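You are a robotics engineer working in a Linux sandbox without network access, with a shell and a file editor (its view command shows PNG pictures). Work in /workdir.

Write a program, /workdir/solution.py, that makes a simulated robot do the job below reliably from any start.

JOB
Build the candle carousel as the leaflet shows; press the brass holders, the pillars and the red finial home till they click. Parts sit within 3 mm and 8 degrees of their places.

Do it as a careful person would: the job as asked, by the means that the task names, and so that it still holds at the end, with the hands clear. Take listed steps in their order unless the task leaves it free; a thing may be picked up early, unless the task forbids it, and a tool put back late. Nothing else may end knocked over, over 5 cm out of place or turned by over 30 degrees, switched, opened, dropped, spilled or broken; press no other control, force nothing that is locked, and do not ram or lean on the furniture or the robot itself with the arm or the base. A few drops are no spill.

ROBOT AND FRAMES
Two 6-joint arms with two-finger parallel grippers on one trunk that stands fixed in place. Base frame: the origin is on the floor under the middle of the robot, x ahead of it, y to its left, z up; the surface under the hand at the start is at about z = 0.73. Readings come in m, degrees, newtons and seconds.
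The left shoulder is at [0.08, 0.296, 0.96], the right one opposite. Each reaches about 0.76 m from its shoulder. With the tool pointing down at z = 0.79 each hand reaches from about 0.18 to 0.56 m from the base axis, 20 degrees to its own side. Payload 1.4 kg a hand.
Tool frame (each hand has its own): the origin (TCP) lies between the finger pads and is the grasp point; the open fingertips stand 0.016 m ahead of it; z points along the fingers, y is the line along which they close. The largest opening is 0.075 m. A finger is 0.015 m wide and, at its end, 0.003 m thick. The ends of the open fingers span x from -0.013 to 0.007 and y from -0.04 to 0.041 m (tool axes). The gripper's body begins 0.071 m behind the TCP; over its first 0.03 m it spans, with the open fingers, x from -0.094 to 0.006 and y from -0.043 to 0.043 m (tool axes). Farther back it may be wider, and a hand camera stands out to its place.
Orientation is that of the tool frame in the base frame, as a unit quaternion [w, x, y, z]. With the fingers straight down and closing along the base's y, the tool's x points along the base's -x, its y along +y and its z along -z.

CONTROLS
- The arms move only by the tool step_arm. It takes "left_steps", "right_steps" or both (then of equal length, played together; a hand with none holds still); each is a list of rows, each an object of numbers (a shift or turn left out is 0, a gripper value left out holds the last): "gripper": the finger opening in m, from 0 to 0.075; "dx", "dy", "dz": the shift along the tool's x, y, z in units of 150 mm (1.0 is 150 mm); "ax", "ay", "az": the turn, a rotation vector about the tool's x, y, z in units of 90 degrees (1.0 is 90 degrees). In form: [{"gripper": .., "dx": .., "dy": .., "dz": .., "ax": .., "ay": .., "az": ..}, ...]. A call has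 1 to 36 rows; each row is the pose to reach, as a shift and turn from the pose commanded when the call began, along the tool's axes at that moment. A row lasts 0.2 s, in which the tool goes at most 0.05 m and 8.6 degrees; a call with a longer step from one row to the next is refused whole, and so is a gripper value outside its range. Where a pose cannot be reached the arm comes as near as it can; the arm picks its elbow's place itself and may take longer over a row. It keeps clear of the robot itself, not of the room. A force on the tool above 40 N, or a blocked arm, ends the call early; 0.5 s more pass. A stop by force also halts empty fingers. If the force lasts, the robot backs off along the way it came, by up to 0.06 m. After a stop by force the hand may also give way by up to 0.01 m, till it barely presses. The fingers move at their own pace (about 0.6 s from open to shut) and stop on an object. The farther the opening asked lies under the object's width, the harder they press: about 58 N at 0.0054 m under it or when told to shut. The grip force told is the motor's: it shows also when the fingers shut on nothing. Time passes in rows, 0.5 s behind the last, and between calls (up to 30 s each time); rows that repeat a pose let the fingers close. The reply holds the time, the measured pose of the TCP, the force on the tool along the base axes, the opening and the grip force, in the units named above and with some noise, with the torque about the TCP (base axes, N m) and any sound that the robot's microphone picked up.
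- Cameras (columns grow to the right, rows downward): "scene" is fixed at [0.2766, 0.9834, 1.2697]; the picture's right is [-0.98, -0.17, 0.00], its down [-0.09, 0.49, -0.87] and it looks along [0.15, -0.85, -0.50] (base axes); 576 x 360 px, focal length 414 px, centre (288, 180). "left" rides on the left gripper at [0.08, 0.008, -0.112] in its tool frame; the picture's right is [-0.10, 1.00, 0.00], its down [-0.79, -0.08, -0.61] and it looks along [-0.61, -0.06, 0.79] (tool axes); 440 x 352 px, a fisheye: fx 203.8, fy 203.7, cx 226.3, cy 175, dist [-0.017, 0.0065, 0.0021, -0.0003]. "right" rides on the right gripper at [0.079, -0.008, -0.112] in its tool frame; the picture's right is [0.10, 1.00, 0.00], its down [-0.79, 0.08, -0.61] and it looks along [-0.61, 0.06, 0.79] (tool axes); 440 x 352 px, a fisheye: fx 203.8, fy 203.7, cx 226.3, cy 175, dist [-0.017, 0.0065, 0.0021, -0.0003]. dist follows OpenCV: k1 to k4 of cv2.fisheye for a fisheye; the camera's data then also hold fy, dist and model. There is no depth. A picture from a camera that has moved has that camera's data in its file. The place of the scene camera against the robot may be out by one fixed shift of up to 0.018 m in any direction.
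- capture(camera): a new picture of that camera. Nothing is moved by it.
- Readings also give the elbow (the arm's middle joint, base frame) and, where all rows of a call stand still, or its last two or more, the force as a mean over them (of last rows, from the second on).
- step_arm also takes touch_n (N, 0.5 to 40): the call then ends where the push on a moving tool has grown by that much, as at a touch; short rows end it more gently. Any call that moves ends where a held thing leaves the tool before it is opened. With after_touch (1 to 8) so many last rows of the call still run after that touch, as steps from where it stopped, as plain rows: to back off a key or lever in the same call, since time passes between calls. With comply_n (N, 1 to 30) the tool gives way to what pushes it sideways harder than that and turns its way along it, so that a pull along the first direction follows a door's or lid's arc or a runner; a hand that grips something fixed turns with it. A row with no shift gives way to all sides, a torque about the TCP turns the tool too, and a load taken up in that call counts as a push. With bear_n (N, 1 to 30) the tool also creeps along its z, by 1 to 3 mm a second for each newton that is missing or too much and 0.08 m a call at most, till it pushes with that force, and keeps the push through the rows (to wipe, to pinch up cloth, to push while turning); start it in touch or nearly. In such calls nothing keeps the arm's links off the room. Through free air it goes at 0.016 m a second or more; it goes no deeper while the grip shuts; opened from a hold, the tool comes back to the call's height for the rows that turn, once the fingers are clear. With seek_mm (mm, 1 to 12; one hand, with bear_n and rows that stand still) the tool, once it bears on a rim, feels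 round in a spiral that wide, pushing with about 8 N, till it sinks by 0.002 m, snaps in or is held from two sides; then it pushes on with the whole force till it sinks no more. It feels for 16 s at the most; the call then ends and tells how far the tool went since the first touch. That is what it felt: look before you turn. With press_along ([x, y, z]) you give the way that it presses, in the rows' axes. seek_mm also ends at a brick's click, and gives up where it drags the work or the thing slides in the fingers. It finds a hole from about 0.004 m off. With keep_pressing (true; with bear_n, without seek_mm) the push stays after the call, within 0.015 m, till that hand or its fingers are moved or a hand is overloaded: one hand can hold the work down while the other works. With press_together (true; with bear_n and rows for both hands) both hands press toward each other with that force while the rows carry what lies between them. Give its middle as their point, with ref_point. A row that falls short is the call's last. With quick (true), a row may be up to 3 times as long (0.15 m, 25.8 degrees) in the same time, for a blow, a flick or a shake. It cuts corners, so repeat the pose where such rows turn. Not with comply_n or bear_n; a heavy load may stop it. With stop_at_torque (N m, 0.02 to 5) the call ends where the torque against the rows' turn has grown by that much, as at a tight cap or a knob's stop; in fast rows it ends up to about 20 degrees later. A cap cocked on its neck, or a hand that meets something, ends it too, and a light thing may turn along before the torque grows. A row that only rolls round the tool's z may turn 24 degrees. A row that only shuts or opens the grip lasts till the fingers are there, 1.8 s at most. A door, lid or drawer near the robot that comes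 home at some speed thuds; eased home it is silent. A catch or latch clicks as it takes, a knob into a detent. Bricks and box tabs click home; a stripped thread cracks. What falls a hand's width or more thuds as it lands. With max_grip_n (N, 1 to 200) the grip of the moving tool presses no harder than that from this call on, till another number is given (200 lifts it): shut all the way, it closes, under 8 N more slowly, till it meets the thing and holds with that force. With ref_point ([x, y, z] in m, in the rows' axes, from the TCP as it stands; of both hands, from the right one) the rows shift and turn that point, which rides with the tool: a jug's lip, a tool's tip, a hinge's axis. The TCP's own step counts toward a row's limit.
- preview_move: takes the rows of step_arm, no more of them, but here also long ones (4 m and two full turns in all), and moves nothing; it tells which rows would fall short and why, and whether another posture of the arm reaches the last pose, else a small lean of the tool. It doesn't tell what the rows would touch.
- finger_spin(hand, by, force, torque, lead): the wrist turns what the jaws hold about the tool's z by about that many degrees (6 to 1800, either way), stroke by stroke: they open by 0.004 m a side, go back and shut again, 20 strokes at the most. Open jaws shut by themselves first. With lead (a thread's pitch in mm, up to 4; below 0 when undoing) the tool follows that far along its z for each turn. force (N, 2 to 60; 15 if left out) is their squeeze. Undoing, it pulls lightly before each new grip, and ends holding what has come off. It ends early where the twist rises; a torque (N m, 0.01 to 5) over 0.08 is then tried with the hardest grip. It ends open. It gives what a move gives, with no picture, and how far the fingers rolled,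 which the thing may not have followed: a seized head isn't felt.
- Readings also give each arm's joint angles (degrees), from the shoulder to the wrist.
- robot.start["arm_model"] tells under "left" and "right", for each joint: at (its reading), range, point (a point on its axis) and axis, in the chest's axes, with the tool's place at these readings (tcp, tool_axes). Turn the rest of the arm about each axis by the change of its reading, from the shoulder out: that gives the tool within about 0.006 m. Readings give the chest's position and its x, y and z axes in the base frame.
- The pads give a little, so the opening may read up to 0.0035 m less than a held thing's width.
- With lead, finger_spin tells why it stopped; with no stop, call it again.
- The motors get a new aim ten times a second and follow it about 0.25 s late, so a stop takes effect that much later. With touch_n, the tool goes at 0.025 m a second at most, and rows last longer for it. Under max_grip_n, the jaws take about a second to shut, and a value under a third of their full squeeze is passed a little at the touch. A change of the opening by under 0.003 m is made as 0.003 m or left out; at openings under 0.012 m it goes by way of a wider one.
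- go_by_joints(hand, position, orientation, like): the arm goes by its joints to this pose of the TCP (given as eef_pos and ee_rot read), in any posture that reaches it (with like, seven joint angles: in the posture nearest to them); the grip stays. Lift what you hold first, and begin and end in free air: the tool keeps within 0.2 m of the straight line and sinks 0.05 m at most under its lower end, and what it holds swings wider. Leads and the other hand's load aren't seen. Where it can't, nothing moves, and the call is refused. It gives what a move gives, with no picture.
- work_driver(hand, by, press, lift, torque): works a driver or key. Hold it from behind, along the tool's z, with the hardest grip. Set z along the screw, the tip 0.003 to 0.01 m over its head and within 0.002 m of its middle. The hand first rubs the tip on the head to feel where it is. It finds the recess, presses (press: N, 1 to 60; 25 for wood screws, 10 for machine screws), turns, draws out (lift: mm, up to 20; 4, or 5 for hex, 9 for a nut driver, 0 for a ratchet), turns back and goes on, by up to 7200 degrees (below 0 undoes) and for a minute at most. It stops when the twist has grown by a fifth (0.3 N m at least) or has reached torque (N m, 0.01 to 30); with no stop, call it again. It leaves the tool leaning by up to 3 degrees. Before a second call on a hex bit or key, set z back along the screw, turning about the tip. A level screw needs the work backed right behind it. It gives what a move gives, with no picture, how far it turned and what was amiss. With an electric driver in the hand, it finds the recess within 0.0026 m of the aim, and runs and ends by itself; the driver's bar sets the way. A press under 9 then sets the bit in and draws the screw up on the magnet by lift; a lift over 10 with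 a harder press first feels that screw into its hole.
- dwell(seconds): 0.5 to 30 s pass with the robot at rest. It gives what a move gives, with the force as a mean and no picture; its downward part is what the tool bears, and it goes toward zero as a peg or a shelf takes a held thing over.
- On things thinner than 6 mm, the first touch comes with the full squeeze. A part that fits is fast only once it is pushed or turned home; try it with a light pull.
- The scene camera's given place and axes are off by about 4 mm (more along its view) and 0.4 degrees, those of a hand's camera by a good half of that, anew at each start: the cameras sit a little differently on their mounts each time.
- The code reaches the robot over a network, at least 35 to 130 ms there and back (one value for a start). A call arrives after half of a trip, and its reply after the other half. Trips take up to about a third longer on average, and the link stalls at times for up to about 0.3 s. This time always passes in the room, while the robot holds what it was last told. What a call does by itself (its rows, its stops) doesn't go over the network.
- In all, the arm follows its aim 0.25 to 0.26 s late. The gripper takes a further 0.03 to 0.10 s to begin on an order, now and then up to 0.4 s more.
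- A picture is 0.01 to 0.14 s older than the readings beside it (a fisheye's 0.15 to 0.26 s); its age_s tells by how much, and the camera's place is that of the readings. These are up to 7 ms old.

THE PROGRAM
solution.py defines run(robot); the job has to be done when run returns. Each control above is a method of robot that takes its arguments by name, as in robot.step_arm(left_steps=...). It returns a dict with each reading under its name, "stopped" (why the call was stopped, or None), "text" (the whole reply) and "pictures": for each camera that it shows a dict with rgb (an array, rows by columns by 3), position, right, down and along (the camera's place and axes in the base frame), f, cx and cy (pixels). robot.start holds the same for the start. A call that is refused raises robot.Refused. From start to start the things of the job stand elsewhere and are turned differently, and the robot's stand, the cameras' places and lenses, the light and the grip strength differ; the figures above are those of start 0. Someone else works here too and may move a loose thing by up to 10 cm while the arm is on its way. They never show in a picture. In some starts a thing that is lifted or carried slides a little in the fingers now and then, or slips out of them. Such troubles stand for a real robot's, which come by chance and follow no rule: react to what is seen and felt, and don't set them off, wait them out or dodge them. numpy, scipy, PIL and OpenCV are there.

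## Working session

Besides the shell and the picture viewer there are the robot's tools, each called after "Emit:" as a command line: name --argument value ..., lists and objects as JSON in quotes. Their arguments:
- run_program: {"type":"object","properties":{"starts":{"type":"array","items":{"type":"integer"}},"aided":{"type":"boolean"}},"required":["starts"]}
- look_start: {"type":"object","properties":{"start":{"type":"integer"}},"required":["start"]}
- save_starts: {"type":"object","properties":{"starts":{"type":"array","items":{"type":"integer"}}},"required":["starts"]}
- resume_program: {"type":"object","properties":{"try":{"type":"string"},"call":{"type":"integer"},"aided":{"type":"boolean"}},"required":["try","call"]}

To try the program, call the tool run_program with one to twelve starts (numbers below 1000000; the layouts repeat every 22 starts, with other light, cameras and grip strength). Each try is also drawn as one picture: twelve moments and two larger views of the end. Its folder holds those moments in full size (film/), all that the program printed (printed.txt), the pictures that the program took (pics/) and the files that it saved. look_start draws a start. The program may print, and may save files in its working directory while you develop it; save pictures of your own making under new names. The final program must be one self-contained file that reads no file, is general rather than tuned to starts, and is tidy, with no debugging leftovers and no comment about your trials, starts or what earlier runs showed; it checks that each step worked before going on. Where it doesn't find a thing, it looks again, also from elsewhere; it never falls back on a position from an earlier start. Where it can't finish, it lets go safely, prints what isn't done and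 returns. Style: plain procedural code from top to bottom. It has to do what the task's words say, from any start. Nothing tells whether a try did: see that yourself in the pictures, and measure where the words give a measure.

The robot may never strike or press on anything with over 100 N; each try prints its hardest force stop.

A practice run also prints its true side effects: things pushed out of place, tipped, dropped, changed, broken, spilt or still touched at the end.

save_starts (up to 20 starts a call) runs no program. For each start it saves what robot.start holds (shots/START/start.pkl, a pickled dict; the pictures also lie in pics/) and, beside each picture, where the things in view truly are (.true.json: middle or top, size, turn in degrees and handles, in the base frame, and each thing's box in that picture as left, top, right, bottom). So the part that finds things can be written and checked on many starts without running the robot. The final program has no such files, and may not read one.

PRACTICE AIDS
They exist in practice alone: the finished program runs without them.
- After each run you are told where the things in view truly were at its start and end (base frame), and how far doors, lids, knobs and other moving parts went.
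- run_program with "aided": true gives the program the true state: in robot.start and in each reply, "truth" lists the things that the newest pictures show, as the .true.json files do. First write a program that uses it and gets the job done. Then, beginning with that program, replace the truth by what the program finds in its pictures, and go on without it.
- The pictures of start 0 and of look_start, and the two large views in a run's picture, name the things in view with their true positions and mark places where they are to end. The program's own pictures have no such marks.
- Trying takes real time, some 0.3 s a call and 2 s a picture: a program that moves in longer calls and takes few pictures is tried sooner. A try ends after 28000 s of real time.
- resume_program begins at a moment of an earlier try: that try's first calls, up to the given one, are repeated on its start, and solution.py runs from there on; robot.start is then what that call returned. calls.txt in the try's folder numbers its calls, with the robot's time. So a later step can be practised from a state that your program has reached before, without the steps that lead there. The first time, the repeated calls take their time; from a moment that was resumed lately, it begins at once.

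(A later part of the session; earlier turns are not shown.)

Emit:
run_program --starts '[2,7]'

```text
start 2: the program ran to its end; ended at 50 s after 30 calls; force stops 0; side effects: none; picture: runs/014_start2/film.png
truly, at the start (base frame, m): carousel base middle [0.525, 0.07, 0.757], turned -90.0 degrees; small candle middle [0.38, -0.1, 0.774], turned -90.0 degrees; small candle middle [0.38, -0.16, 0.774], turned -90.0 degrees; small candle middle [0.38, -0.22, 0.774], turned -90.0 degrees; small candle middle [0.38, -0.28, 0.774], turned -90.0 degrees; white turntable middle [0.55, -0.26, 0.837], turned -90.0 degrees; wooden fir middle [0.5, -0.073, 0.772], turned -96.0 degrees; wooden fir middle [0.326, -0.193, 0.76], turned -176.0 degrees; wooden fir middle [0.497, -0.117, 0.772], turned 2.0 degrees; red crossbar middle [0.643, -0.17, 0.759], turned -90.0 degrees; fan wheel middle [0.565, 0.321, 0.757], turned 88.0 degrees; turned pillar middle [0.55, -0.095, 0.815], turned -90.0 degrees; turned pillar middle [0.55, -0.16, 0.815], turned -90.0 degrees; brass candle holder middle [0.308, 0.313, 0.744], turned -142.0 degrees; brass candle holder middle [0.379, 0.189, 0.756], turned 78.0 degrees; brass candle holder middle [0.363, -0.005, 0.756], turned 133.0 degrees
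truly, at the end (base frame, m): carousel base middle [0.525, 0.07, 0.757], turned -90.0 degrees; small candle middle [0.38, -0.1, 0.774], turned -90.0 degrees; small candle middle [0.38, -0.16, 0.774], turned -90.0 degrees; small candle middle [0.38, -0.22, 0.774], turned -90.0 degrees; small candle middle [0.38, -0.28, 0.774], turned -90.0 degrees; white turntable middle [0.55, -0.26, 0.837], turned -90.0 degrees; wooden fir middle [0.5, -0.073, 0.772], turned -96.0 degrees; wooden fir middle [0.326, -0.193, 0.76], turned -176.0 degrees; wooden fir middle [0.497, -0.117, 0.772], turned 2.0 degrees; red crossbar middle [0.643, -0.17, 0.759], turned -90.0 degrees; fan wheel middle [0.565, 0.321, 0.757], turned 88.0 degrees; turned pillar middle [0.55, -0.095, 0.815], turned -90.0 degrees; turned pillar middle [0.55, -0.16, 0.815], turned -90.0 degrees; brass candle holder middle [0.308, 0.313, 0.744], turned -142.0 degrees; brass candle holder middle [0.379, 0.189, 0.756], turned 78.0 degrees; brass candle holder middle [0.363, -0.005, 0.756], turned 133.0 degrees
2/0.5 5/0.5 2/0.5 2/0.6 2/0.4 3/0.3 2/0.4 3/0.5 
 [0.65 0.71 0.67 0.63 0.63 0.66 0.65 0.63 0.58 0.63] [0.51 0.08]

start 7: the program ran to its end; ended at 52 s after 33 calls; force stops 0; side effects: none; picture: runs/014_start7/film.png
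truly, at the start (base frame, m): carousel base middle [0.425, 0.07, 0.757], turned -90.0 degrees; small candle middle [0.28, -0.1, 0.774], turned -90.0 degrees; small candle middle [0.28, -0.16, 0.774], turned -90.0 degrees; small candle middle [0.28, -0.22, 0.774], turned -90.0 degrees; small candle middle [0.28, -0.28, 0.774], turned -90.0 degrees; white turntable middle [0.52, -0.385, 0.812], turned -156.0 degrees; wooden fir middle [0.283, 0.068, 0.772], turned 56.0 degrees; wooden fir middle [0.245, 0.004, 0.772], turned -116.0 degrees; wooden fir middle [0.317, -0.223, 0.772], turned -3.0 degrees; red crossbar middle [0.543, -0.17, 0.759], turned -90.0 degrees; fan wheel middle [0.474, 0.42, 0.757], turned 5.0 degrees; turned pillar middle [0.45, -0.095, 0.815], turned -90.0 degrees; turned pillar middle [0.45, -0.16, 0.815], turned -90.0 degrees; brass candle holder middle [0.206, 0.456, 0.744], turned -88.0 degrees; brass candle holder middle [0.264, 0.189, 0.756], turned 77.0 degrees; brass candle holder middle [0.328, 0.325, 0.756], turned -146.0 degrees
truly, at the end (base frame, m): carousel base middle [0.425, 0.07, 0.757], turned -90.0 degrees; small candle middle [0.28, -0.1, 0.774], turned -90.0 degrees; small candle middle [0.28, -0.16, 0.774], turned -90.0 degrees; small candle middle [0.28, -0.22, 0.774], turned -90.0 degrees; small candle middle [0.28, -0.28, 0.774], turned -90.0 degrees; white turntable middle [0.52, -0.385, 0.812], turned -156.0 degrees; wooden fir middle [0.283, 0.068, 0.772], turned 56.0 degrees; wooden fir middle [0.245, 0.004, 0.772], turned -116.0 degrees; wooden fir middle [0.317, -0.223, 0.772], turned -3.0 degrees; red crossbar middle [0.543, -0.17, 0.759], turned -90.0 degrees; fan wheel middle [0.474, 0.42, 0.757],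 turned 5.0 degrees; turned pillar middle [0.45, -0.095, 0.815], turned -90.0 degrees; turned pillar middle [0.45, -0.16, 0.815], turned -90.0 degrees; brass candle holder middle [0.206, 0.456, 0.744], turned -88.0 degrees; brass candle holder middle [0.264, 0.189, 0.756], turned 77.0 degrees; brass candle holder middle [0.328, 0.325, 0.756], turned -146.0 degrees
2/0.3 3/0.6 5/0.5 2/0.4 3/0.4 4/0.6 2/0.4 1/0.4 
 [ 0.69  0.69  0.66  0.61  0.63  0.67  0.68  0.65  0.62 -1.  ] [0.42 0.11]
```

```bash
cd /workdir && ls -la . src exp tmp runs && wc -l src/*
```

```text
.:
total 148
drwxr-xr-x 10 agent agent  4096 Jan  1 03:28 .
drwxr-xr-x 22 root  root   4096 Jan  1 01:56 ..
-rw-r--r--  1 agent agent   249 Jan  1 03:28 build.py
drwxr-xr-x  3 agent agent  4096 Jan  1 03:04 dev
drwxr-xr-x  2 agent agent  4096 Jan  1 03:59 exp
-rw-r--r--  1 agent agent 46275 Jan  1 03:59 lib.py
drwxr-xr-x  2 agent agent  4096 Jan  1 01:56 pics
drwxr-xr-x 16 agent agent  4096 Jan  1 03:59 runs
drwxr-xr-x 42 agent agent  4096 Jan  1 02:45 shots
-rw-r--r--  1 agent agent 49346 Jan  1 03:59 solution.py
drwxr-xr-x  2 agent agent  4096 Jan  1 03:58 src
drwxr-xr-x  3 agent agent  4096 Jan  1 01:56 start0
drwxr-xr-x  2 agent agent  4096 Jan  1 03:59 tmp

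exp:
total 28
drwxr-xr-x  2 agent agent 4096 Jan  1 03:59 .
drwxr-xr-x 10 agent agent 4096 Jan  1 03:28 ..
-rw-r--r--  1 agent agent 2661 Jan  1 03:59 common.py
-rw-r--r--  1 agent agent 1799 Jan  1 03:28 e1.py
-rw-r--r--  1 agent agent 1618 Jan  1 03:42 e2.py
-rw-r--r--  1 agent agent 2415 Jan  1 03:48 e3.py
-rw-r--r--  1 agent agent  410 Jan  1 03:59 e4.py

runs:
total 64
drwxr-xr-x 16 agent agent 4096 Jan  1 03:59 .
drwxr-xr-x 10 agent agent 4096 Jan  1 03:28 ..
drwxr-xr-x  3 agent agent 4096 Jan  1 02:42 002_start1
drwxr-xr-x  4 agent agent 4096 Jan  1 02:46 004_start0
drwxr-xr-x  4 agent agent 4096 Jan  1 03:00 005_start6
drwxr-xr-x  4 agent agent 4096 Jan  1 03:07 006_start6
drwxr-xr-x  4 agent agent 4096 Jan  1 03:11 007_start6
drwxr-xr-x  4 agent agent 4096 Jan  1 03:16 008_start6
drwxr-xr-x  4 agent agent 4096 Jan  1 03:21 009_start6
drwxr-xr-x  4 agent agent 4096 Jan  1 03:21 009_start7
drwxr-xr-x  4 agent agent 4096 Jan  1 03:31 010_start6
drwxr-xr-x  4 agent agent 4096 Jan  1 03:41 011_start6
drwxr-xr-x  4 agent agent 4096 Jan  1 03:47 012_start6
drwxr-xr-x  4 agent agent 4096 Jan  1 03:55 013_start6
drwxr-xr-x  4 agent agent 4096 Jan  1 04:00 014_start2
drwxr-xr-x  4 agent agent 4096 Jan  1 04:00 014_start7

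src:
total 68
drwxr-xr-x  2 agent agent  4096 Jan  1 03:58 .
drwxr-xr-x 10 agent agent  4096 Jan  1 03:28 ..
-rw-r--r--  1 agent agent  4805 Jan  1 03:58 10_math.py
-rw-r--r--  1 agent agent  4417 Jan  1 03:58 20_model.py
-rw-r--r--  1 agent agent 14008 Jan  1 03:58 30_vision.py
-rw-r--r--  1 agent agent  6360 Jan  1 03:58 40_space.py
-rw-r--r--  1 agent agent 11394 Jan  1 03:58 50_arm.py
-rw-r--r--  1 agent agent  2100 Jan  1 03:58 60_watch.py
-rw-r--r--  1 agent agent  3191 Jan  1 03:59 70_find.py

tmp:
total 533016
drwxr-xr-x  2 agent agent      4096 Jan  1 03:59 .
drwxr-xr-x 10 agent agent      4096 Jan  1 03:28 ..
-rw-r--r--  1 agent agent    695925 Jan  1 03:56 a.png
-rw-r--r--  1 agent agent   2252801 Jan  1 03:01 b.png
-rw-r--r--  1 agent agent 133142495 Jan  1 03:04 ba6.pkl
-rw-r--r--  1 agent agent 133143443 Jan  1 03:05 ba6b.pkl
-rw-r--r--  1 agent agent 133904908 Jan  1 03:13 ba6c.pkl
-rw-r--r--  1 agent agent   3717938 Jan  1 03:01 c.png
-rw-r--r--  1 agent agent       725 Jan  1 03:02 crops.py
-rw-r--r--  1 agent agent      1311 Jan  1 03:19 f1.py
-rw-r--r--  1 agent agent      1055 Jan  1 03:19 f2.py
-rw-r--r--  1 agent agent      2738 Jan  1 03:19 f3.py
-rw-r--r--  1 agent agent      1210 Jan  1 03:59 fake.py
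-rw-r--r--  1 agent agent     28816 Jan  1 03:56 fl.pkl
-rw-r--r--  1 agent agent      1260 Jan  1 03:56 fl.py
-rw-r--r--  1 agent agent      2257 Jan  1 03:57 fl2.py
-rw-r--r--  1 agent agent      1637 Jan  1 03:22 h1.py
-rw-r--r--  1 agent agent       645 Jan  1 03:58 k1.py
-rw-r--r--  1 agent agent      1099 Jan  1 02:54 kin0.py
-rw-r--r--  1 agent agent       822 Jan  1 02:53 mont.py
-rw-r--r--  1 agent agent      2065 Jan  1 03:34 show.py
-rw-r--r--  1 agent agent       802 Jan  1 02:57 t1.py
-rw-r--r--  1 agent agent       649 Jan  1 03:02 t2.py
-rw-r--r--  1 agent agent       976 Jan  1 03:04 t3.py
-rw-r--r--  1 agent agent       990 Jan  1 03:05 t4.py
-rw-r--r--  1 agent agent       711 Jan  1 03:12 t5.py
-rw-r--r--  1 agent agent      2813 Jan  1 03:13 t6.py
-rw-r--r--  1 agent agent       784 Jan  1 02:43 truth.py
-rw-r--r--  1 agent agent 138808815 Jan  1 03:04 views6.pkl
-rw-r--r--  1 agent agent       865 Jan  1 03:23 w1.py
  148 src/10_math.py
   86 src/20_model.py
  269 src/30_vision.py
  134 src/40_space.py
  236 src/50_arm.py
   36 src/60_watch.py
   67 src/70_find.py
  976 total
```

```bash
cd /workdir && cat src/10_math.py src/20_model.py src/30_vision.py
```

```text
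"""Builds the candle carousel from its kit with two soft arms and their hand cameras.

Every picture is matched against a model of the kit, which tells where the camera, and so the hand, truly is.
Parts are found by colour and measured by their edges. Lengths are in metres unless a table says mm.
"""
import cv2
import numpy as np
from scipy.spatial.transform import Rotation

# ---------------------------------------------------------------- poses

UP = np.array([0., 0., 1.])
RNG = np.random.default_rng(0)
WORLD = {}  # the things, by name
ARM = {}  # what is known of each arm


def norm(v):
    return np.linalg.norm(v, axis=-1)


def unit(v):
    return v / (norm(v)[..., None] + 1e-12)


def turn(v):
    return Rotation.from_rotvec(v).as_matrix()


def rotvec(R):
    return Rotation.from_matrix(R).as_rotvec()


def angle(a, b):
    return np.degrees(np.arccos(np.clip(np.sum(unit(a) * unit(b), -1), -1, 1)))


def pose(o=(0, 0, 0), R=np.eye(3)):
    o, R = np.asarray(o, float), np.asarray(R, float)
    T = np.zeros(np.broadcast_shapes(o.shape[:-1], R.shape[:-2]) + (4, 4))
    T[..., :3, :3], T[..., :3, 3], T[..., 3, 3] = R, o, 1
    return T


def spin(axis, a):
    """Poses that turn by the angles a about the x, y or z axis (0, 1 or 2)."""
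    a = np.asarray(a, float)
    i, j = (axis + 1) % 3, (axis + 2) % 3
    T = pose(np.zeros(a.shape + (3,)))
    T[..., i, i] = T[..., j, j] = np.cos(a)
    T[..., j, i], T[..., i, j] = np.sin(a), -np.sin(a)
    return T


def inv(T):
    R = np.swapaxes(T[..., :3, :3], -1, -2)
    return pose(-(R @ T[..., :3, 3:])[..., 0], R)


def apply(T, X):
    return np.asarray(X, float) @ np.swapaxes(T[..., :3, :3], -1, -2) + (T[..., None, :3, 3] if T.ndim > 2 else T[:3, 3])


def moved(T, x):
    """T shifted by x[:3] and turned by x[3:] about its own origin, in world axes."""
    return pose(T[:3, 3] + x[:3], turn(x[3:]) @ T[:3, :3])


def change(T0, T1):
    return np.r_[T1[:3, 3] - T0[:3, 3], rotvec(T1[:3, :3] @ T0[:3, :3].T)]


def aligned(a, b):
    """The smallest turn that takes the direction a to b."""
    return turn(unit(np.cross(a, b) + 1e-9) * np.radians(angle(a, b)))


def spread(shift, rotation):
    """A pose covariance from standard deviations in mm and degrees."""
    return np.diag(np.r_[np.broadcast_to(shift, 3) / 1000, np.radians(np.broadcast_to(rotation, 3))] ** 2)


# ---------------------------------------------------------------- arm kinematics

SIDE = {'left': 1, 'right': -1}
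OTHER = {'left': 'right', 'right': 'left'}
SHOULDER = {hand: np.array([.06, .3 * side, .96]) for hand, side in SIDE.items()}
LOW = np.radians([-120, -80, 30, -85, -84, -114])
HIGH = np.radians([120, 112, 165, 85, 84, 114])
LINKS = [(0, 0, 0), (.02, 0, 0), (0, 0, .264), (-.06, 0, .245), (0, 0, .074), (0, 0, 0)]
AXES = [2, 1, 1, 1, 0, 2]
TCP = np.array([.044, 0, .1663])


def shoulder(hand):
    return SHOULDER[hand] + ARM[hand]['error'][6:9]


def chain(hand, q):
    """The frames of the six joints and of the tool."""
    T, frames = pose(shoulder(hand)), []
    for j in range(6):
        T = T @ pose(LINKS[j]) @ spin(AXES[j], q[..., j])
        frames.append(T)
    return frames + [T @ pose(TCP)]


def forward(hand, q):
    return chain(hand, q)[-1]


def jacobian(hand, q, point):
    frames = chain(hand, q)
    axes = np.array([T[:3, a] for T, a in zip(frames, AXES)])
    return np.vstack([np.cross(axes, point - np.array([T[:3, 3] for T in frames[:6]])).T, axes.T])


def inverse(hand, T):
    """Joint angles for tool poses; where the arm is too short, its elbow is straight and beyond the limit."""
    w = T[..., :3, 3] - T[..., :3, :3] @ TCP - shoulder(hand)
    q1 = np.arctan2(w[..., 1], w[..., 0])
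    M = spin(2, -q1) @ T
    pitch = np.arctan2(-M[..., 2, 2], M[..., 0, 2]) + np.pi / 2
    x = np.hypot(w[..., 0], w[..., 1]) - .02 - .074 * np.sin(pitch)
    z = w[..., 2] - .074 * np.cos(pitch)
    upper, lower = .264, np.hypot(.06, .245)
    c = (x * x + z * z - upper ** 2 - lower ** 2) / (2 * upper * lower)
    bend = np.arccos(np.clip(c, -1, 1))
    q2 = np.arctan2(x, z) - np.arctan2(lower * np.sin(bend), upper + lower * np.cos(bend))
    q3 = bend + np.arctan2(.06, .245)
    q5 = np.arcsin(np.clip(-M[..., 1, 2], -1, 1))
    return np.stack([q1, q2, q3, pitch - q2 - q3, q5, np.arctan2(M[..., 1, 0], M[..., 1, 1])], -1)


def leeway(q):
    """Degrees to the nearest joint limit."""
    return np.degrees(np.minimum(q - LOW, HIGH - q).min(-1))


def pointing(point, yaw, tilt):
    """The tool pose whose fingers lean `tilt` degrees from straight down toward the bearing `yaw`."""
    return pose(point) @ spin(2, np.radians(yaw)) @ spin(1, np.radians(180 - np.asarray(tilt)))


def bearing(hand, point):
    return np.degrees(np.arctan2(point[1] - shoulder(hand)[1], point[0] - shoulder(hand)[0]))


# ---------------------------------------------------------------- the kit (mm)

# log(red / green), log(green / blue) and log brightness of each material, against the mat
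COLOUR = {'mat': (0, 0, 0), 'table': (.5, .55, -.2), 'base': (.55, .2, -.6), 'rack': (.28, .3, .1), 'wood': (.45, .6, -.2),
          'brass': (.45, 1.2, -.6), 'red': (1.3, .1, -.5), 'green': (-.5, .7, -.9), 'white': (.06, 0, .4),
          'steel': (.2, .1, -.3), 'room': (.3, .3, -.5)}


def lathe(colour, profile, at=(0, 0, 0), holes=(), role='seen'):
    """A turned body from its (radius, height) profile; holes are (x, y, z, radius)."""
    P = np.array(profile, float) / 1000
    solids = [(max(a[0], b[0]), a[1], b[1]) for a, b in zip(P[:-1], P[1:]) if b[1] > a[1] + .001]
    return dict(colour=colour, profile=P, at=np.array(at) / 1000, holes=np.reshape(holes, (-1, 4)) / 1000, role=role, solids=solids,
                middle=UP * (P[:, 1].min() + P[:, 1].max()) / 2, reach=np.hypot(P[:, 0].max(), np.ptp(P[:, 1]) / 2))


def block(colour, size, at=(0, 0, 0), holes=(), role='seen'):
    """A box that stands on the point `at`."""
    size = np.array(size) / 1000
    return dict(colour=colour, size=size, at=np.array(at) / 1000, holes=np.reshape(holes, (-1, 4)) / 1000, role=role,
                middle=UP * size[2] / 2, reach=norm(size) / 2)


def disc(radius, low, high):
    return [(0, low), (radius, low), (radius, high), (0, high)]


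MAT = .742
TABLE = .73
HOLDER_HOLES = [(61, 61), (61, -61), (-61, 61), (-61, -61)]
PILLAR_HOLES = [(0, 66), (0, -66)]
FIR_HOLES = [(31 * np.cos(a), 31 * np.sin(a)) for a in np.radians([60, 180, 300])]
SHAPES = {
    'kit': [block('mat', (340, 800, 12), (-20, 0, -12)),
            block('table', (800, 1100, 30), (185, -130, -42), role='backdrop'),
            block('rack', (30, 220, 12), (-135, 260, 0), [(0, y, 12, 4.7) for y in (-90, -30, 30, 90)]),
            block('rack', (30, 160, 12), (-70, -230, 0), [(0, y, 12, 3.25) for y in (-60, 0, 60)]),
            block('rack', (30, 220, 15), (-145, -260, 0)),
            block('rack', (30, 105, 14), (25, -197.5, 0)),
            block('rack', (60, 60, 20), (25, -330, 0))],
    'base': [lathe('base', disc(107.6, 2.6, 20), holes=[(x, y, 20, 4.2) for x, y in HOLDER_HOLES + PILLAR_HOLES]),
             lathe('brass', disc(9.8, 19, 29.7))],
    'holder': [lathe('brass', [(0, 0), (3.8, 0), (3.8, 11), (15, 11), (15, 12.3), (10.8, 12.3), (10.8, 29), (7.6, 29), (7.6, 14), (0, 14)])],
    'pillar': [lathe('wood', [(0, 0), (3.8, 0), (3.8, 11), (8.4, 11), (8.4, 126), (2.6, 126), (2.6, 138), (0, 140)])],
    'turntable': [lathe('white', disc(48.2, 26.6, 34), holes=[(x, y, 34, 3) for x, y in FIR_HOLES]),
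                  lathe('steel', [(0, 0), (3.6, 0), (3.6, 146), (2, 146), (2, 186), (0, 186)])],
    'fir': [lathe('green', [(0, 15.6), (12.7, 15.6), (12.7, 24.5), (8, 31.4), (10.4, 31.5), (10.4, 36.6), (6.3, 44.5), (7.3, 44.6), (7.3, 47.3), (0, 60)]),
            lathe('wood', [(0, 0), (2.6, 0), (2.6, 10), (4.5, 10), (4.5, 15.6), (0, 15.6)])],
    'candle': [lathe('red', [(0, 0), (6.9, 0), (6.9, 57.7), (1.5, 65.5), (0, 65.5)])],
    'crossbar': [block('red', (24, 160, 10.3), holes=[(0, -66, 10.3, 3.1), (0, 0, 10.3, 4.1), (0, 66, 10.3, 3.1)])],
    'fan': [lathe('wood', disc(15, 0, 31), holes=[(0, 0, 31, 2.45)]), lathe('rack', disc(92, 2, 26), role='solid')],
    'finial': [lathe('red', [(0, 0), (9, 0), (9, 15), (0, 27)])],
}


def add(name, T, parent=None):
    """Enters a thing, or its new pose T; it rides on its parent, which is a thing or a hand."""
    thing = WORLD.setdefault(name, dict(kind=name.split()[0]))
    thing.update(T=T if parent is None else inv(where(parent)) @ T, parent=parent)


def where(name):
    if name in SIDE:
        return ARM[name]['T']
    thing = WORLD[name]
    return thing['T'] if thing['parent'] is None else where(thing['parent']) @ thing['T']


def put(name, T):
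    add(name, T, WORLD[name]['parent'])


def family(name):
    """The thing and all that it rides on."""
    return [name] + (family(WORLD[name]['parent']) if name in WORLD and WORLD[name]['parent'] else [])


def bodies(roles, without=()):
    found = []
    for name, thing in WORLD.items():
        T, names = where(name), family(name)
        if not set(names) & set(without):
            found += [dict(b, T=T @ pose(b['at']), names=names) for b in SHAPES[thing['kind']] if b['role'] in roles]
    return found


# ---------------------------------------------------------------- cameras

def project(view, X, T=None):
    T = view['T'] if T is None else T
    Y = (X - T[:3, 3]) @ T[:3, :3]
    r = np.hypot(Y[..., 0], Y[..., 1]) + 1e-12
    t = np.arctan2(r, Y[..., 2])
    return Y[..., :2] * (t * np.polyval(view['lens'], t * t) / r)[..., None] * view['f'] + view['centre']


def rays(view, uv):
    xy = (np.asarray(uv, float) - view['centre']) / view['f']
    t = d = norm(xy) + 1e-12
    for _ in range(5):
        t = d / np.polyval(view['lens'], t * t)
    return np.concatenate([xy * (np.sin(t) / d)[..., None], np.cos(t)[..., None]], -1) @ view['T'][:3, :3].T


def lookup(image, uv):
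    flat = uv.reshape(len(uv), -1, 2).astype(np.float32)
    return cv2.remap(image, flat, None, cv2.INTER_LINEAR, borderMode=cv2.BORDER_REPLICATE).reshape(uv.shape[:-1] + image.shape[2:])


def develop(picture):
    """A view: the picture with its lens, its log colours and the mask of its usable pixels."""
    image = np.ascontiguousarray(picture['rgb'][..., :3]).astype(np.float32)
    log = np.log(cv2.GaussianBlur(image, (0, 0), .6) + 10)
    y, x = np.mgrid[:image.shape[0], :image.shape[1]]
    mask = (np.hypot(x - picture['cx'], y - picture['cy']) < 206) & (x > 4) & (x < image.shape[1] - 5) & (y > 4) & (y < 223)
    return dict(image=image, colours=np.dstack([log[..., 0] - log[..., 1], log[..., 1] - log[..., 2], log.mean(2)]),
                mask=mask.astype(np.uint8), f=np.array([picture['f'], picture['fy']]), centre=np.array([picture['cx'], picture['cy']]),
                lens=np.r_[picture['dist'][::-1], 1])


def hide(view, X, border):
    """Takes the hull of the points X out of the view's mask."""
    X = X[(X - view['T'][:3, 3]) @ view['T'][:3, 2] > .005]
    if len(X):
        hull = cv2.convexHull(project(view, X).round().astype(np.int32))
        cv2.fillConvexPoly(view['mask'], hull, 0)
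        cv2.polylines(view['mask'], [hull], True, 0, 2 * border - 1)


# ---------------------------------------------------------------- the model's edges in a picture

def hit(body, eye, D):
    """Distance along the unit rays D at which they enter the body."""
    T, t = body['T'], np.full(len(D), np.inf)
    m = apply(T, body['middle']) - eye
    near = np.nonzero(m @ m - np.maximum(D @ m, 0) ** 2 < body['reach'] ** 2)[0]
    if not len(near):
        return t
    e, d = (eye - T[:3, 3]) @ T[:3, :3], D[near] @ T[:3, :3]
    with np.errstate(all='ignore'):
        if 'size' in body:
            t0, t1 = (body['middle'] - body['size'] / 2 - e) / d, (body['middle'] + body['size'] / 2 - e) / d
            enter = np.minimum(t0, t1).max(1)
            t[near] = np.where((enter < np.maximum(t0, t1).min(1)) & (enter > 0), enter, np.inf)
            return t
        r0, z0 = body['profile'][:-1].T
        dr, dz = np.diff(body['profile'], axis=0).T
        dx, dy, dw = d.T[:, :, None]
        flat = np.abs(dz) < 1e-6
        k = dr / np.where(flat, 1, dz)
        q = r0 + k * (e[2] - z0)
        A, B, C = dx * dx + dy * dy - (k * dw) ** 2, e[0] * dx + e[1] * dy - q * k * dw, e[0] ** 2 + e[1] ** 2 - q * q
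        s = np.where(flat, (z0 - e[2]) / dw, (-B - np.sign(dz) * np.sqrt(B * B - A * C)) / A)
        f = np.where(flat, (np.hypot(e[0] + s * dx, e[1] + s * dy) - r0) / dr, (e[2] + s * dw - z0) / dz)
        t[near] = np.where((f >= 0) & (f <= 1) & (s > 0), s, np.inf).min(1)
    return t


def cast(scene, eye, D):
    t = np.stack([hit(body, eye, D) for body in scene])
    return t.min(0), np.where(np.isfinite(t.min(0)), t.argmin(0), -1)


def edge_rows(X, tangent, outward, kind):
    return np.column_stack([X, np.broadcast_to(tangent, X.shape), np.broadcast_to(outward, X.shape), np.broadcast_to(kind, len(X))])


def fractions(length, step, least=1):
    n = max(least, int(length / step))
    return (np.arange(n)[:, None] + .5) / n


def ring(radius, step):
    a = 2 * np.pi * fractions(2 * np.pi * radius, step, 10)[:, 0]
    return np.stack([np.cos(a), np.sin(a), 0 * a], 1), np.stack([-np.sin(a), np.cos(a), 0 * a], 1)


def block_outline(body, e, step):
    rows, axis, half = [np.zeros((0, 10))], np.eye(3), body['size'] / 2
    for i, j, k in ((0, 1, 2), (1, 2, 0), (2, 0, 1)):
        for a, b in ((1, 1), (1, -1), (-1, 1), (-1, -1)):
            p = body['middle'] + a * half[j] * axis[j] + b * half[k] * axis[k]
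            faces = int(a * (e - p)[j] > 0) + int(b * (e - p)[k] > 0)
            if faces:
                along = 2 * fractions(2 * half[i], step * (2 if half[i] > .15 else 1)) - 1
                rows.append(edge_rows(p + along * half[i] * axis[i], axis[i], a * axis[j] + b * axis[k], faces - 1))
    return rows


def lathe_outline(body, e, step):
    rows, P = [np.zeros((0, 10))], body['profile']
    d = np.diff(P, axis=0)
    N = unit(np.stack([d[:, 1], -d[:, 0]], 1))
    for i, (r, z) in enumerate(P[:-1]):
        if i and r > 0:
            U, tangent = ring(r, step)
            sight = np.stack([U @ e - r, np.full(len(U), e[2] - z)], 1)
            before, after, m = sight @ N[i - 1] > 0, sight @ N[i] > 0, N[i - 1] + N[i]
            rim = (before != after) & (d[i - 1, 0] * d[i, 1] > d[i - 1, 1] * d[i, 0])
            keep = rim | (before & after & (N[i - 1] @ N[i] < .5))
            rows.append(edge_rows(r * U + z * UP, tangent, m[0] * U + m[1] * UP, 1 - rim)[keep])
        if N[i, 0] > 1e-3 and norm(d[i]) > step / 2:
            cosine = (r - N[i, 1] * (e[2] - z) / N[i, 0]) / (np.hypot(e[0], e[1]) + 1e-9)
            S = P[i] + fractions(norm(d[i]), step) * d[i]
            for side in (-1, 1) if abs(cosine) < 1 else ():
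                a = np.arctan2(e[1], e[0]) + side * np.arccos(cosine)
                U = np.array([np.cos(a), np.sin(a), 0])
                rows.append(edge_rows(S[:, :1] * U + S[:, 1:] * UP, unit(d[i, 0] * U + d[i, 1] * UP), N[i, 0] * U + N[i, 1] * UP, 0))
    return rows


def outline(body, eye, step):
    """Rows of place, tangent, outward direction and kind (0 silhouette, 1 crease, 2 hole) along a body's edges."""
    T = body['T']
    e = (eye - T[:3, 3]) @ T[:3, :3]
    rows = block_outline(body, e, step) if 'size' in body else lathe_outline(body, e, step)
    for x, y, z, r in body['holes']:
        if e[2] > z:
            U, tangent = ring(r, min(step, .002))
            rows.append(edge_rows(r * U + [x, y, z], tangent, U, 2))
    rows = np.vstack(rows)
    return np.column_stack([apply(T, rows[:, :3]), rows[:, 3:6] @ T[:3, :3].T, rows[:, 6:9] @ T[:3, :3].T, rows[:, 9]])


def edges(view, scene, chosen, pixels=3.):
    """The visible edge points of the chosen bodies, with the colour step expected across each."""
    eye, rows = view['T'][:3, 3], []
    for i in chosen:
        found = outline(scene[i], eye, pixels * max(norm(apply(scene[i]['T'], scene[i]['middle']) - eye), .1) / view['f'][0])
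        rows.append(np.column_stack([found, np.full(len(found), i)]))
    rows = np.vstack(rows)
    u, v = np.clip(project(view, rows[:, :3]).round().astype(int), 0, np.array(view['mask'].shape[::-1]) - 1).T
    rows = rows[view['mask'][v, u] > 0]
    X, kind, body = rows[:, :3], rows[:, 9], rows[:, 10].astype(int)
    side = unit(np.cross(X - eye, rows[:, 3:6]))
    side *= np.where((side * rows[:, 6:9]).sum(1) < 0, -1, 1)[:, None]
    t, behind = cast(scene, eye, unit(unit(X - eye) + side * (kind == 0)[:, None] * .3 / view['f'][0]))
    colours = np.array([COLOUR[b['colour']] for b in scene] + [COLOUR['room']], float)
    want = colours[behind] - colours[body]
    want[kind == 1], want[kind == 2] = 0, (0, 0, 2)
    keep = t > norm(X - eye) - .001
    return dict(X=X[keep], side=side[keep], want=want[keep], body=body[keep], kind=kind[keep])


def geometry(view, edge):
    """Each edge point's pixel, its normal in the picture, and the shift along that normal for a shift of the point."""
    X = edge['X']
    uv = project(view, X)
    J = (project(view, X[:, None] + 1e-5 * np.eye(3)) - uv[:, None]) / 1e-5
    normal = unit(np.einsum('ni,nij->nj', np.cross(edge['side'], unit(X - view['T'][:3, 3])), J)[:, ::-1] * [1, -1])
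    gain = np.einsum('nij,nj->ni', J, normal)
    sign = np.sign((gain * edge['side']).sum(1))[:, None]
    return uv, normal * sign, gain * sign


def likeness(step, want):
    """How much a colour step looks like the expected one, from 0 to 1."""
    want, step = want * [1, 1, .35], step * [1, 1, .5]
    size, plain = norm(want), .6 * norm(step)
    s = np.where(size > .2, np.maximum((step * want).sum(-1) / (size + 1e-6), .35 * plain), plain)
    return s * s / (s * s + .07 ** 2 + (.15 * size) ** 2)


def search(view, edge, sigma):
    """For each edge point: the offset in pixels of the picture's best edge along the normal, its quality, and the gain."""
    if not len(edge['X']):
        return np.zeros(0), np.zeros(0), np.zeros((0, 3))
    uv, normal, gain = geometry(view, edge)
    n = 2 * int(np.ceil(2.5 * sigma) + 3)
    d = np.arange(-n, n + 1) / 2
    P, beside = uv[:, None] + d[:, None] * normal[:, None], .8 * (normal[:, ::-1] * [1, -1])[:, None]
    F = (lookup(view['colours'], P + beside) + lookup(view['colours'], P - beside)) / 2
    C = lookup(view['image'], P + beside) + lookup(view['image'], P - beside) + lookup(view['image'], P)
    G = norm(C[:, 4:] - C[:, :-4] + C[:, 3:-1] - C[:, 1:-3])
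    peak = np.pad((G[:, 1:-1] >= G[:, :-2]) & (G[:, 1:-1] > G[:, 2:]), ((0, 0), (1, 1)))
    quality = likeness(F[:, 4:] - F[:, :-4], edge['want'][:, None]) * peak * (lookup(view['mask'], P[:, 2:-2]) > 0)
    k = np.clip((quality * np.exp(-.5 * (d[2:-2] / sigma) ** 2)).argmax(1), 1, len(d) - 6)
    i = np.arange(len(k))
    a, b, c = G[i, k - 1], G[i, k], G[i, k + 1]
    return d[k + 2] + .5 * np.clip(.5 * (a - c) / (a - 2 * b + c - 1e-6), -.5, .5), quality[i, k], gain


def twist(gain, X, T):
    return np.hstack([gain, np.cross(X - T[:3, 3], gain)])


def solve(J, d, quality, sigma, prior, offset):
    """The robust step x that explains the edge offsets d = J x, and its covariance; the estimate is `offset` from its prior."""
    x = np.zeros(len(prior))
    for _ in range(4):
        w = quality / (1 + ((d - J @ x) / (.4 * sigma)) ** 2) / sigma ** 2
        cov = np.linalg.inv(J.T @ (w[:, None] * J) + prior)
        x = cov @ (J.T @ (w * d) - prior @ offset)
    return x, cov


def scatter(pairs, cov, pivot=None):
    """Tries many moves drawn from cov, of the camera or else of the edges about a pivot; returns the best."""
    cases, root = [], np.linalg.cholesky(cov)
    for view, edge in pairs:
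        use = RNG.permutation(np.nonzero(norm(edge['want'] * [1, 1, .35]) > .2)[0])[:300]
        if len(use):
            uv, normal, _ = geometry(view, edge)
            X, T = edge['X'][use], view['T'] if pivot is None else pivot
            flow = np.stack([project(view, X + 1e-5 * (x[:3] + np.cross(x[3:], X - T[:3, 3]))) - uv[use] for x in np.eye(6)]) / 1e-5
            cases.append((view, uv[use], normal[use], edge['want'][use], root.T @ flow.reshape(6, -1) * (-1 if pivot is None else 1)))
    z = np.vstack([np.zeros(6), RNG.standard_normal((2000, 6))])
    for gap, shrink in ((4, .35), (3, .18), (2, .08), (1.5, 0)) if cases else ():
        scores = []
        for view, uv, normal, want, flow in cases:
            F, P = cv2.GaussianBlur(view['colours'], (0, 0), gap / 2), uv + (z @ flow).reshape(len(z), -1, 2)
            scores.append(np.where(lookup(view['mask'], P) > 0, likeness(lookup(F, P + gap * normal) - lookup(F, P - gap * normal), want), .3))
        best = z[np.argsort(.002 * (z * z).sum(1) - np.hstack(scores).mean(1))[:16]]
        z = np.vstack([best, np.repeat(best, 25, 0) + shrink * RNG.standard_normal((400, 6))])
    return root @ z[0]


def locate(view, cov, base_cov):
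    """Refines the camera's pose against the kit and what is built, and with it the pose of the loose base."""
    start, base = view['T'], where('base')
    prior = np.linalg.inv(np.block([[cov, np.zeros((6, 6))], [np.zeros((6, 6)), base_cov]]))
    scene = bodies(('seen', 'backdrop'))
    chosen = [i for i, b in enumerate(scene) if b['role'] == 'seen' and 'kit' in b['names']]
    if np.trace(cov[3:, 3:]) > np.radians(.5) ** 2:
        view['T'] = moved(start, scatter([(view, edges(view, scene, chosen, 4))], 2 * cov))
    for sigma in (3, 1.5, 1):
        edge = edges(view, scene, chosen)
        d, quality, gain = search(view, edge, sigma)
        on_base = np.array(['base' in b['names'] for b in scene])[edge['body'], None]
        J = np.hstack([-twist(gain, edge['X'], view['T']), twist(gain, edge['X'], where('base')) * on_base])
        x, left = solve(J, d, quality, sigma, prior, np.r_[change(start, view['T']), change(base, where('base'))])
        view['T'] = moved(view['T'], x[:6])
        put('base', moved(where('base'), x[6:]))
        scene = bodies(('seen', 'backdrop'))
    view['cov'], view['fit'] = left[:6, :6], np.sum(quality * (np.abs(d - J @ x) < 1)) / (len(d) + 20)


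def fit(name, views, cov, wide=False):
    """Refines a thing's pose, believed to within cov; returns the share of its edges that were found, and the covariance left."""
    start, prior = where(name), np.linalg.inv(cov)
    for sigma in (None, 2.5, 1.5, 1, 1)[0 if wide else 1:]:
        scene, T = bodies(('seen', 'backdrop')), where(name)
        chosen = [i for i, b in enumerate(scene) if b['names'][0] == name]
        pairs = [(view, edges(view, scene, chosen, 2)) for view in views]
        if sigma is None:
            put(name, moved(T, scatter(pairs, cov, T)))
            continue
        d, quality, gain = [np.concatenate(a) for a in zip(*[search(view, edge, sigma) for view, edge in pairs])]
        X, kind = [np.concatenate([edge[key] for _, edge in pairs]) for key in ('X', 'kind')]
        J, quality = twist(gain, X, T), quality * np.where(kind == 1, .3, 1)
        x, left = solve(J, d, quality, sigma, prior, change(start, T))
        put(name, moved(T, x))
    return np.sum((quality * (np.abs(d - J @ x) < 1))[kind != 1]) / (np.sum(kind != 1) + 3), left
```

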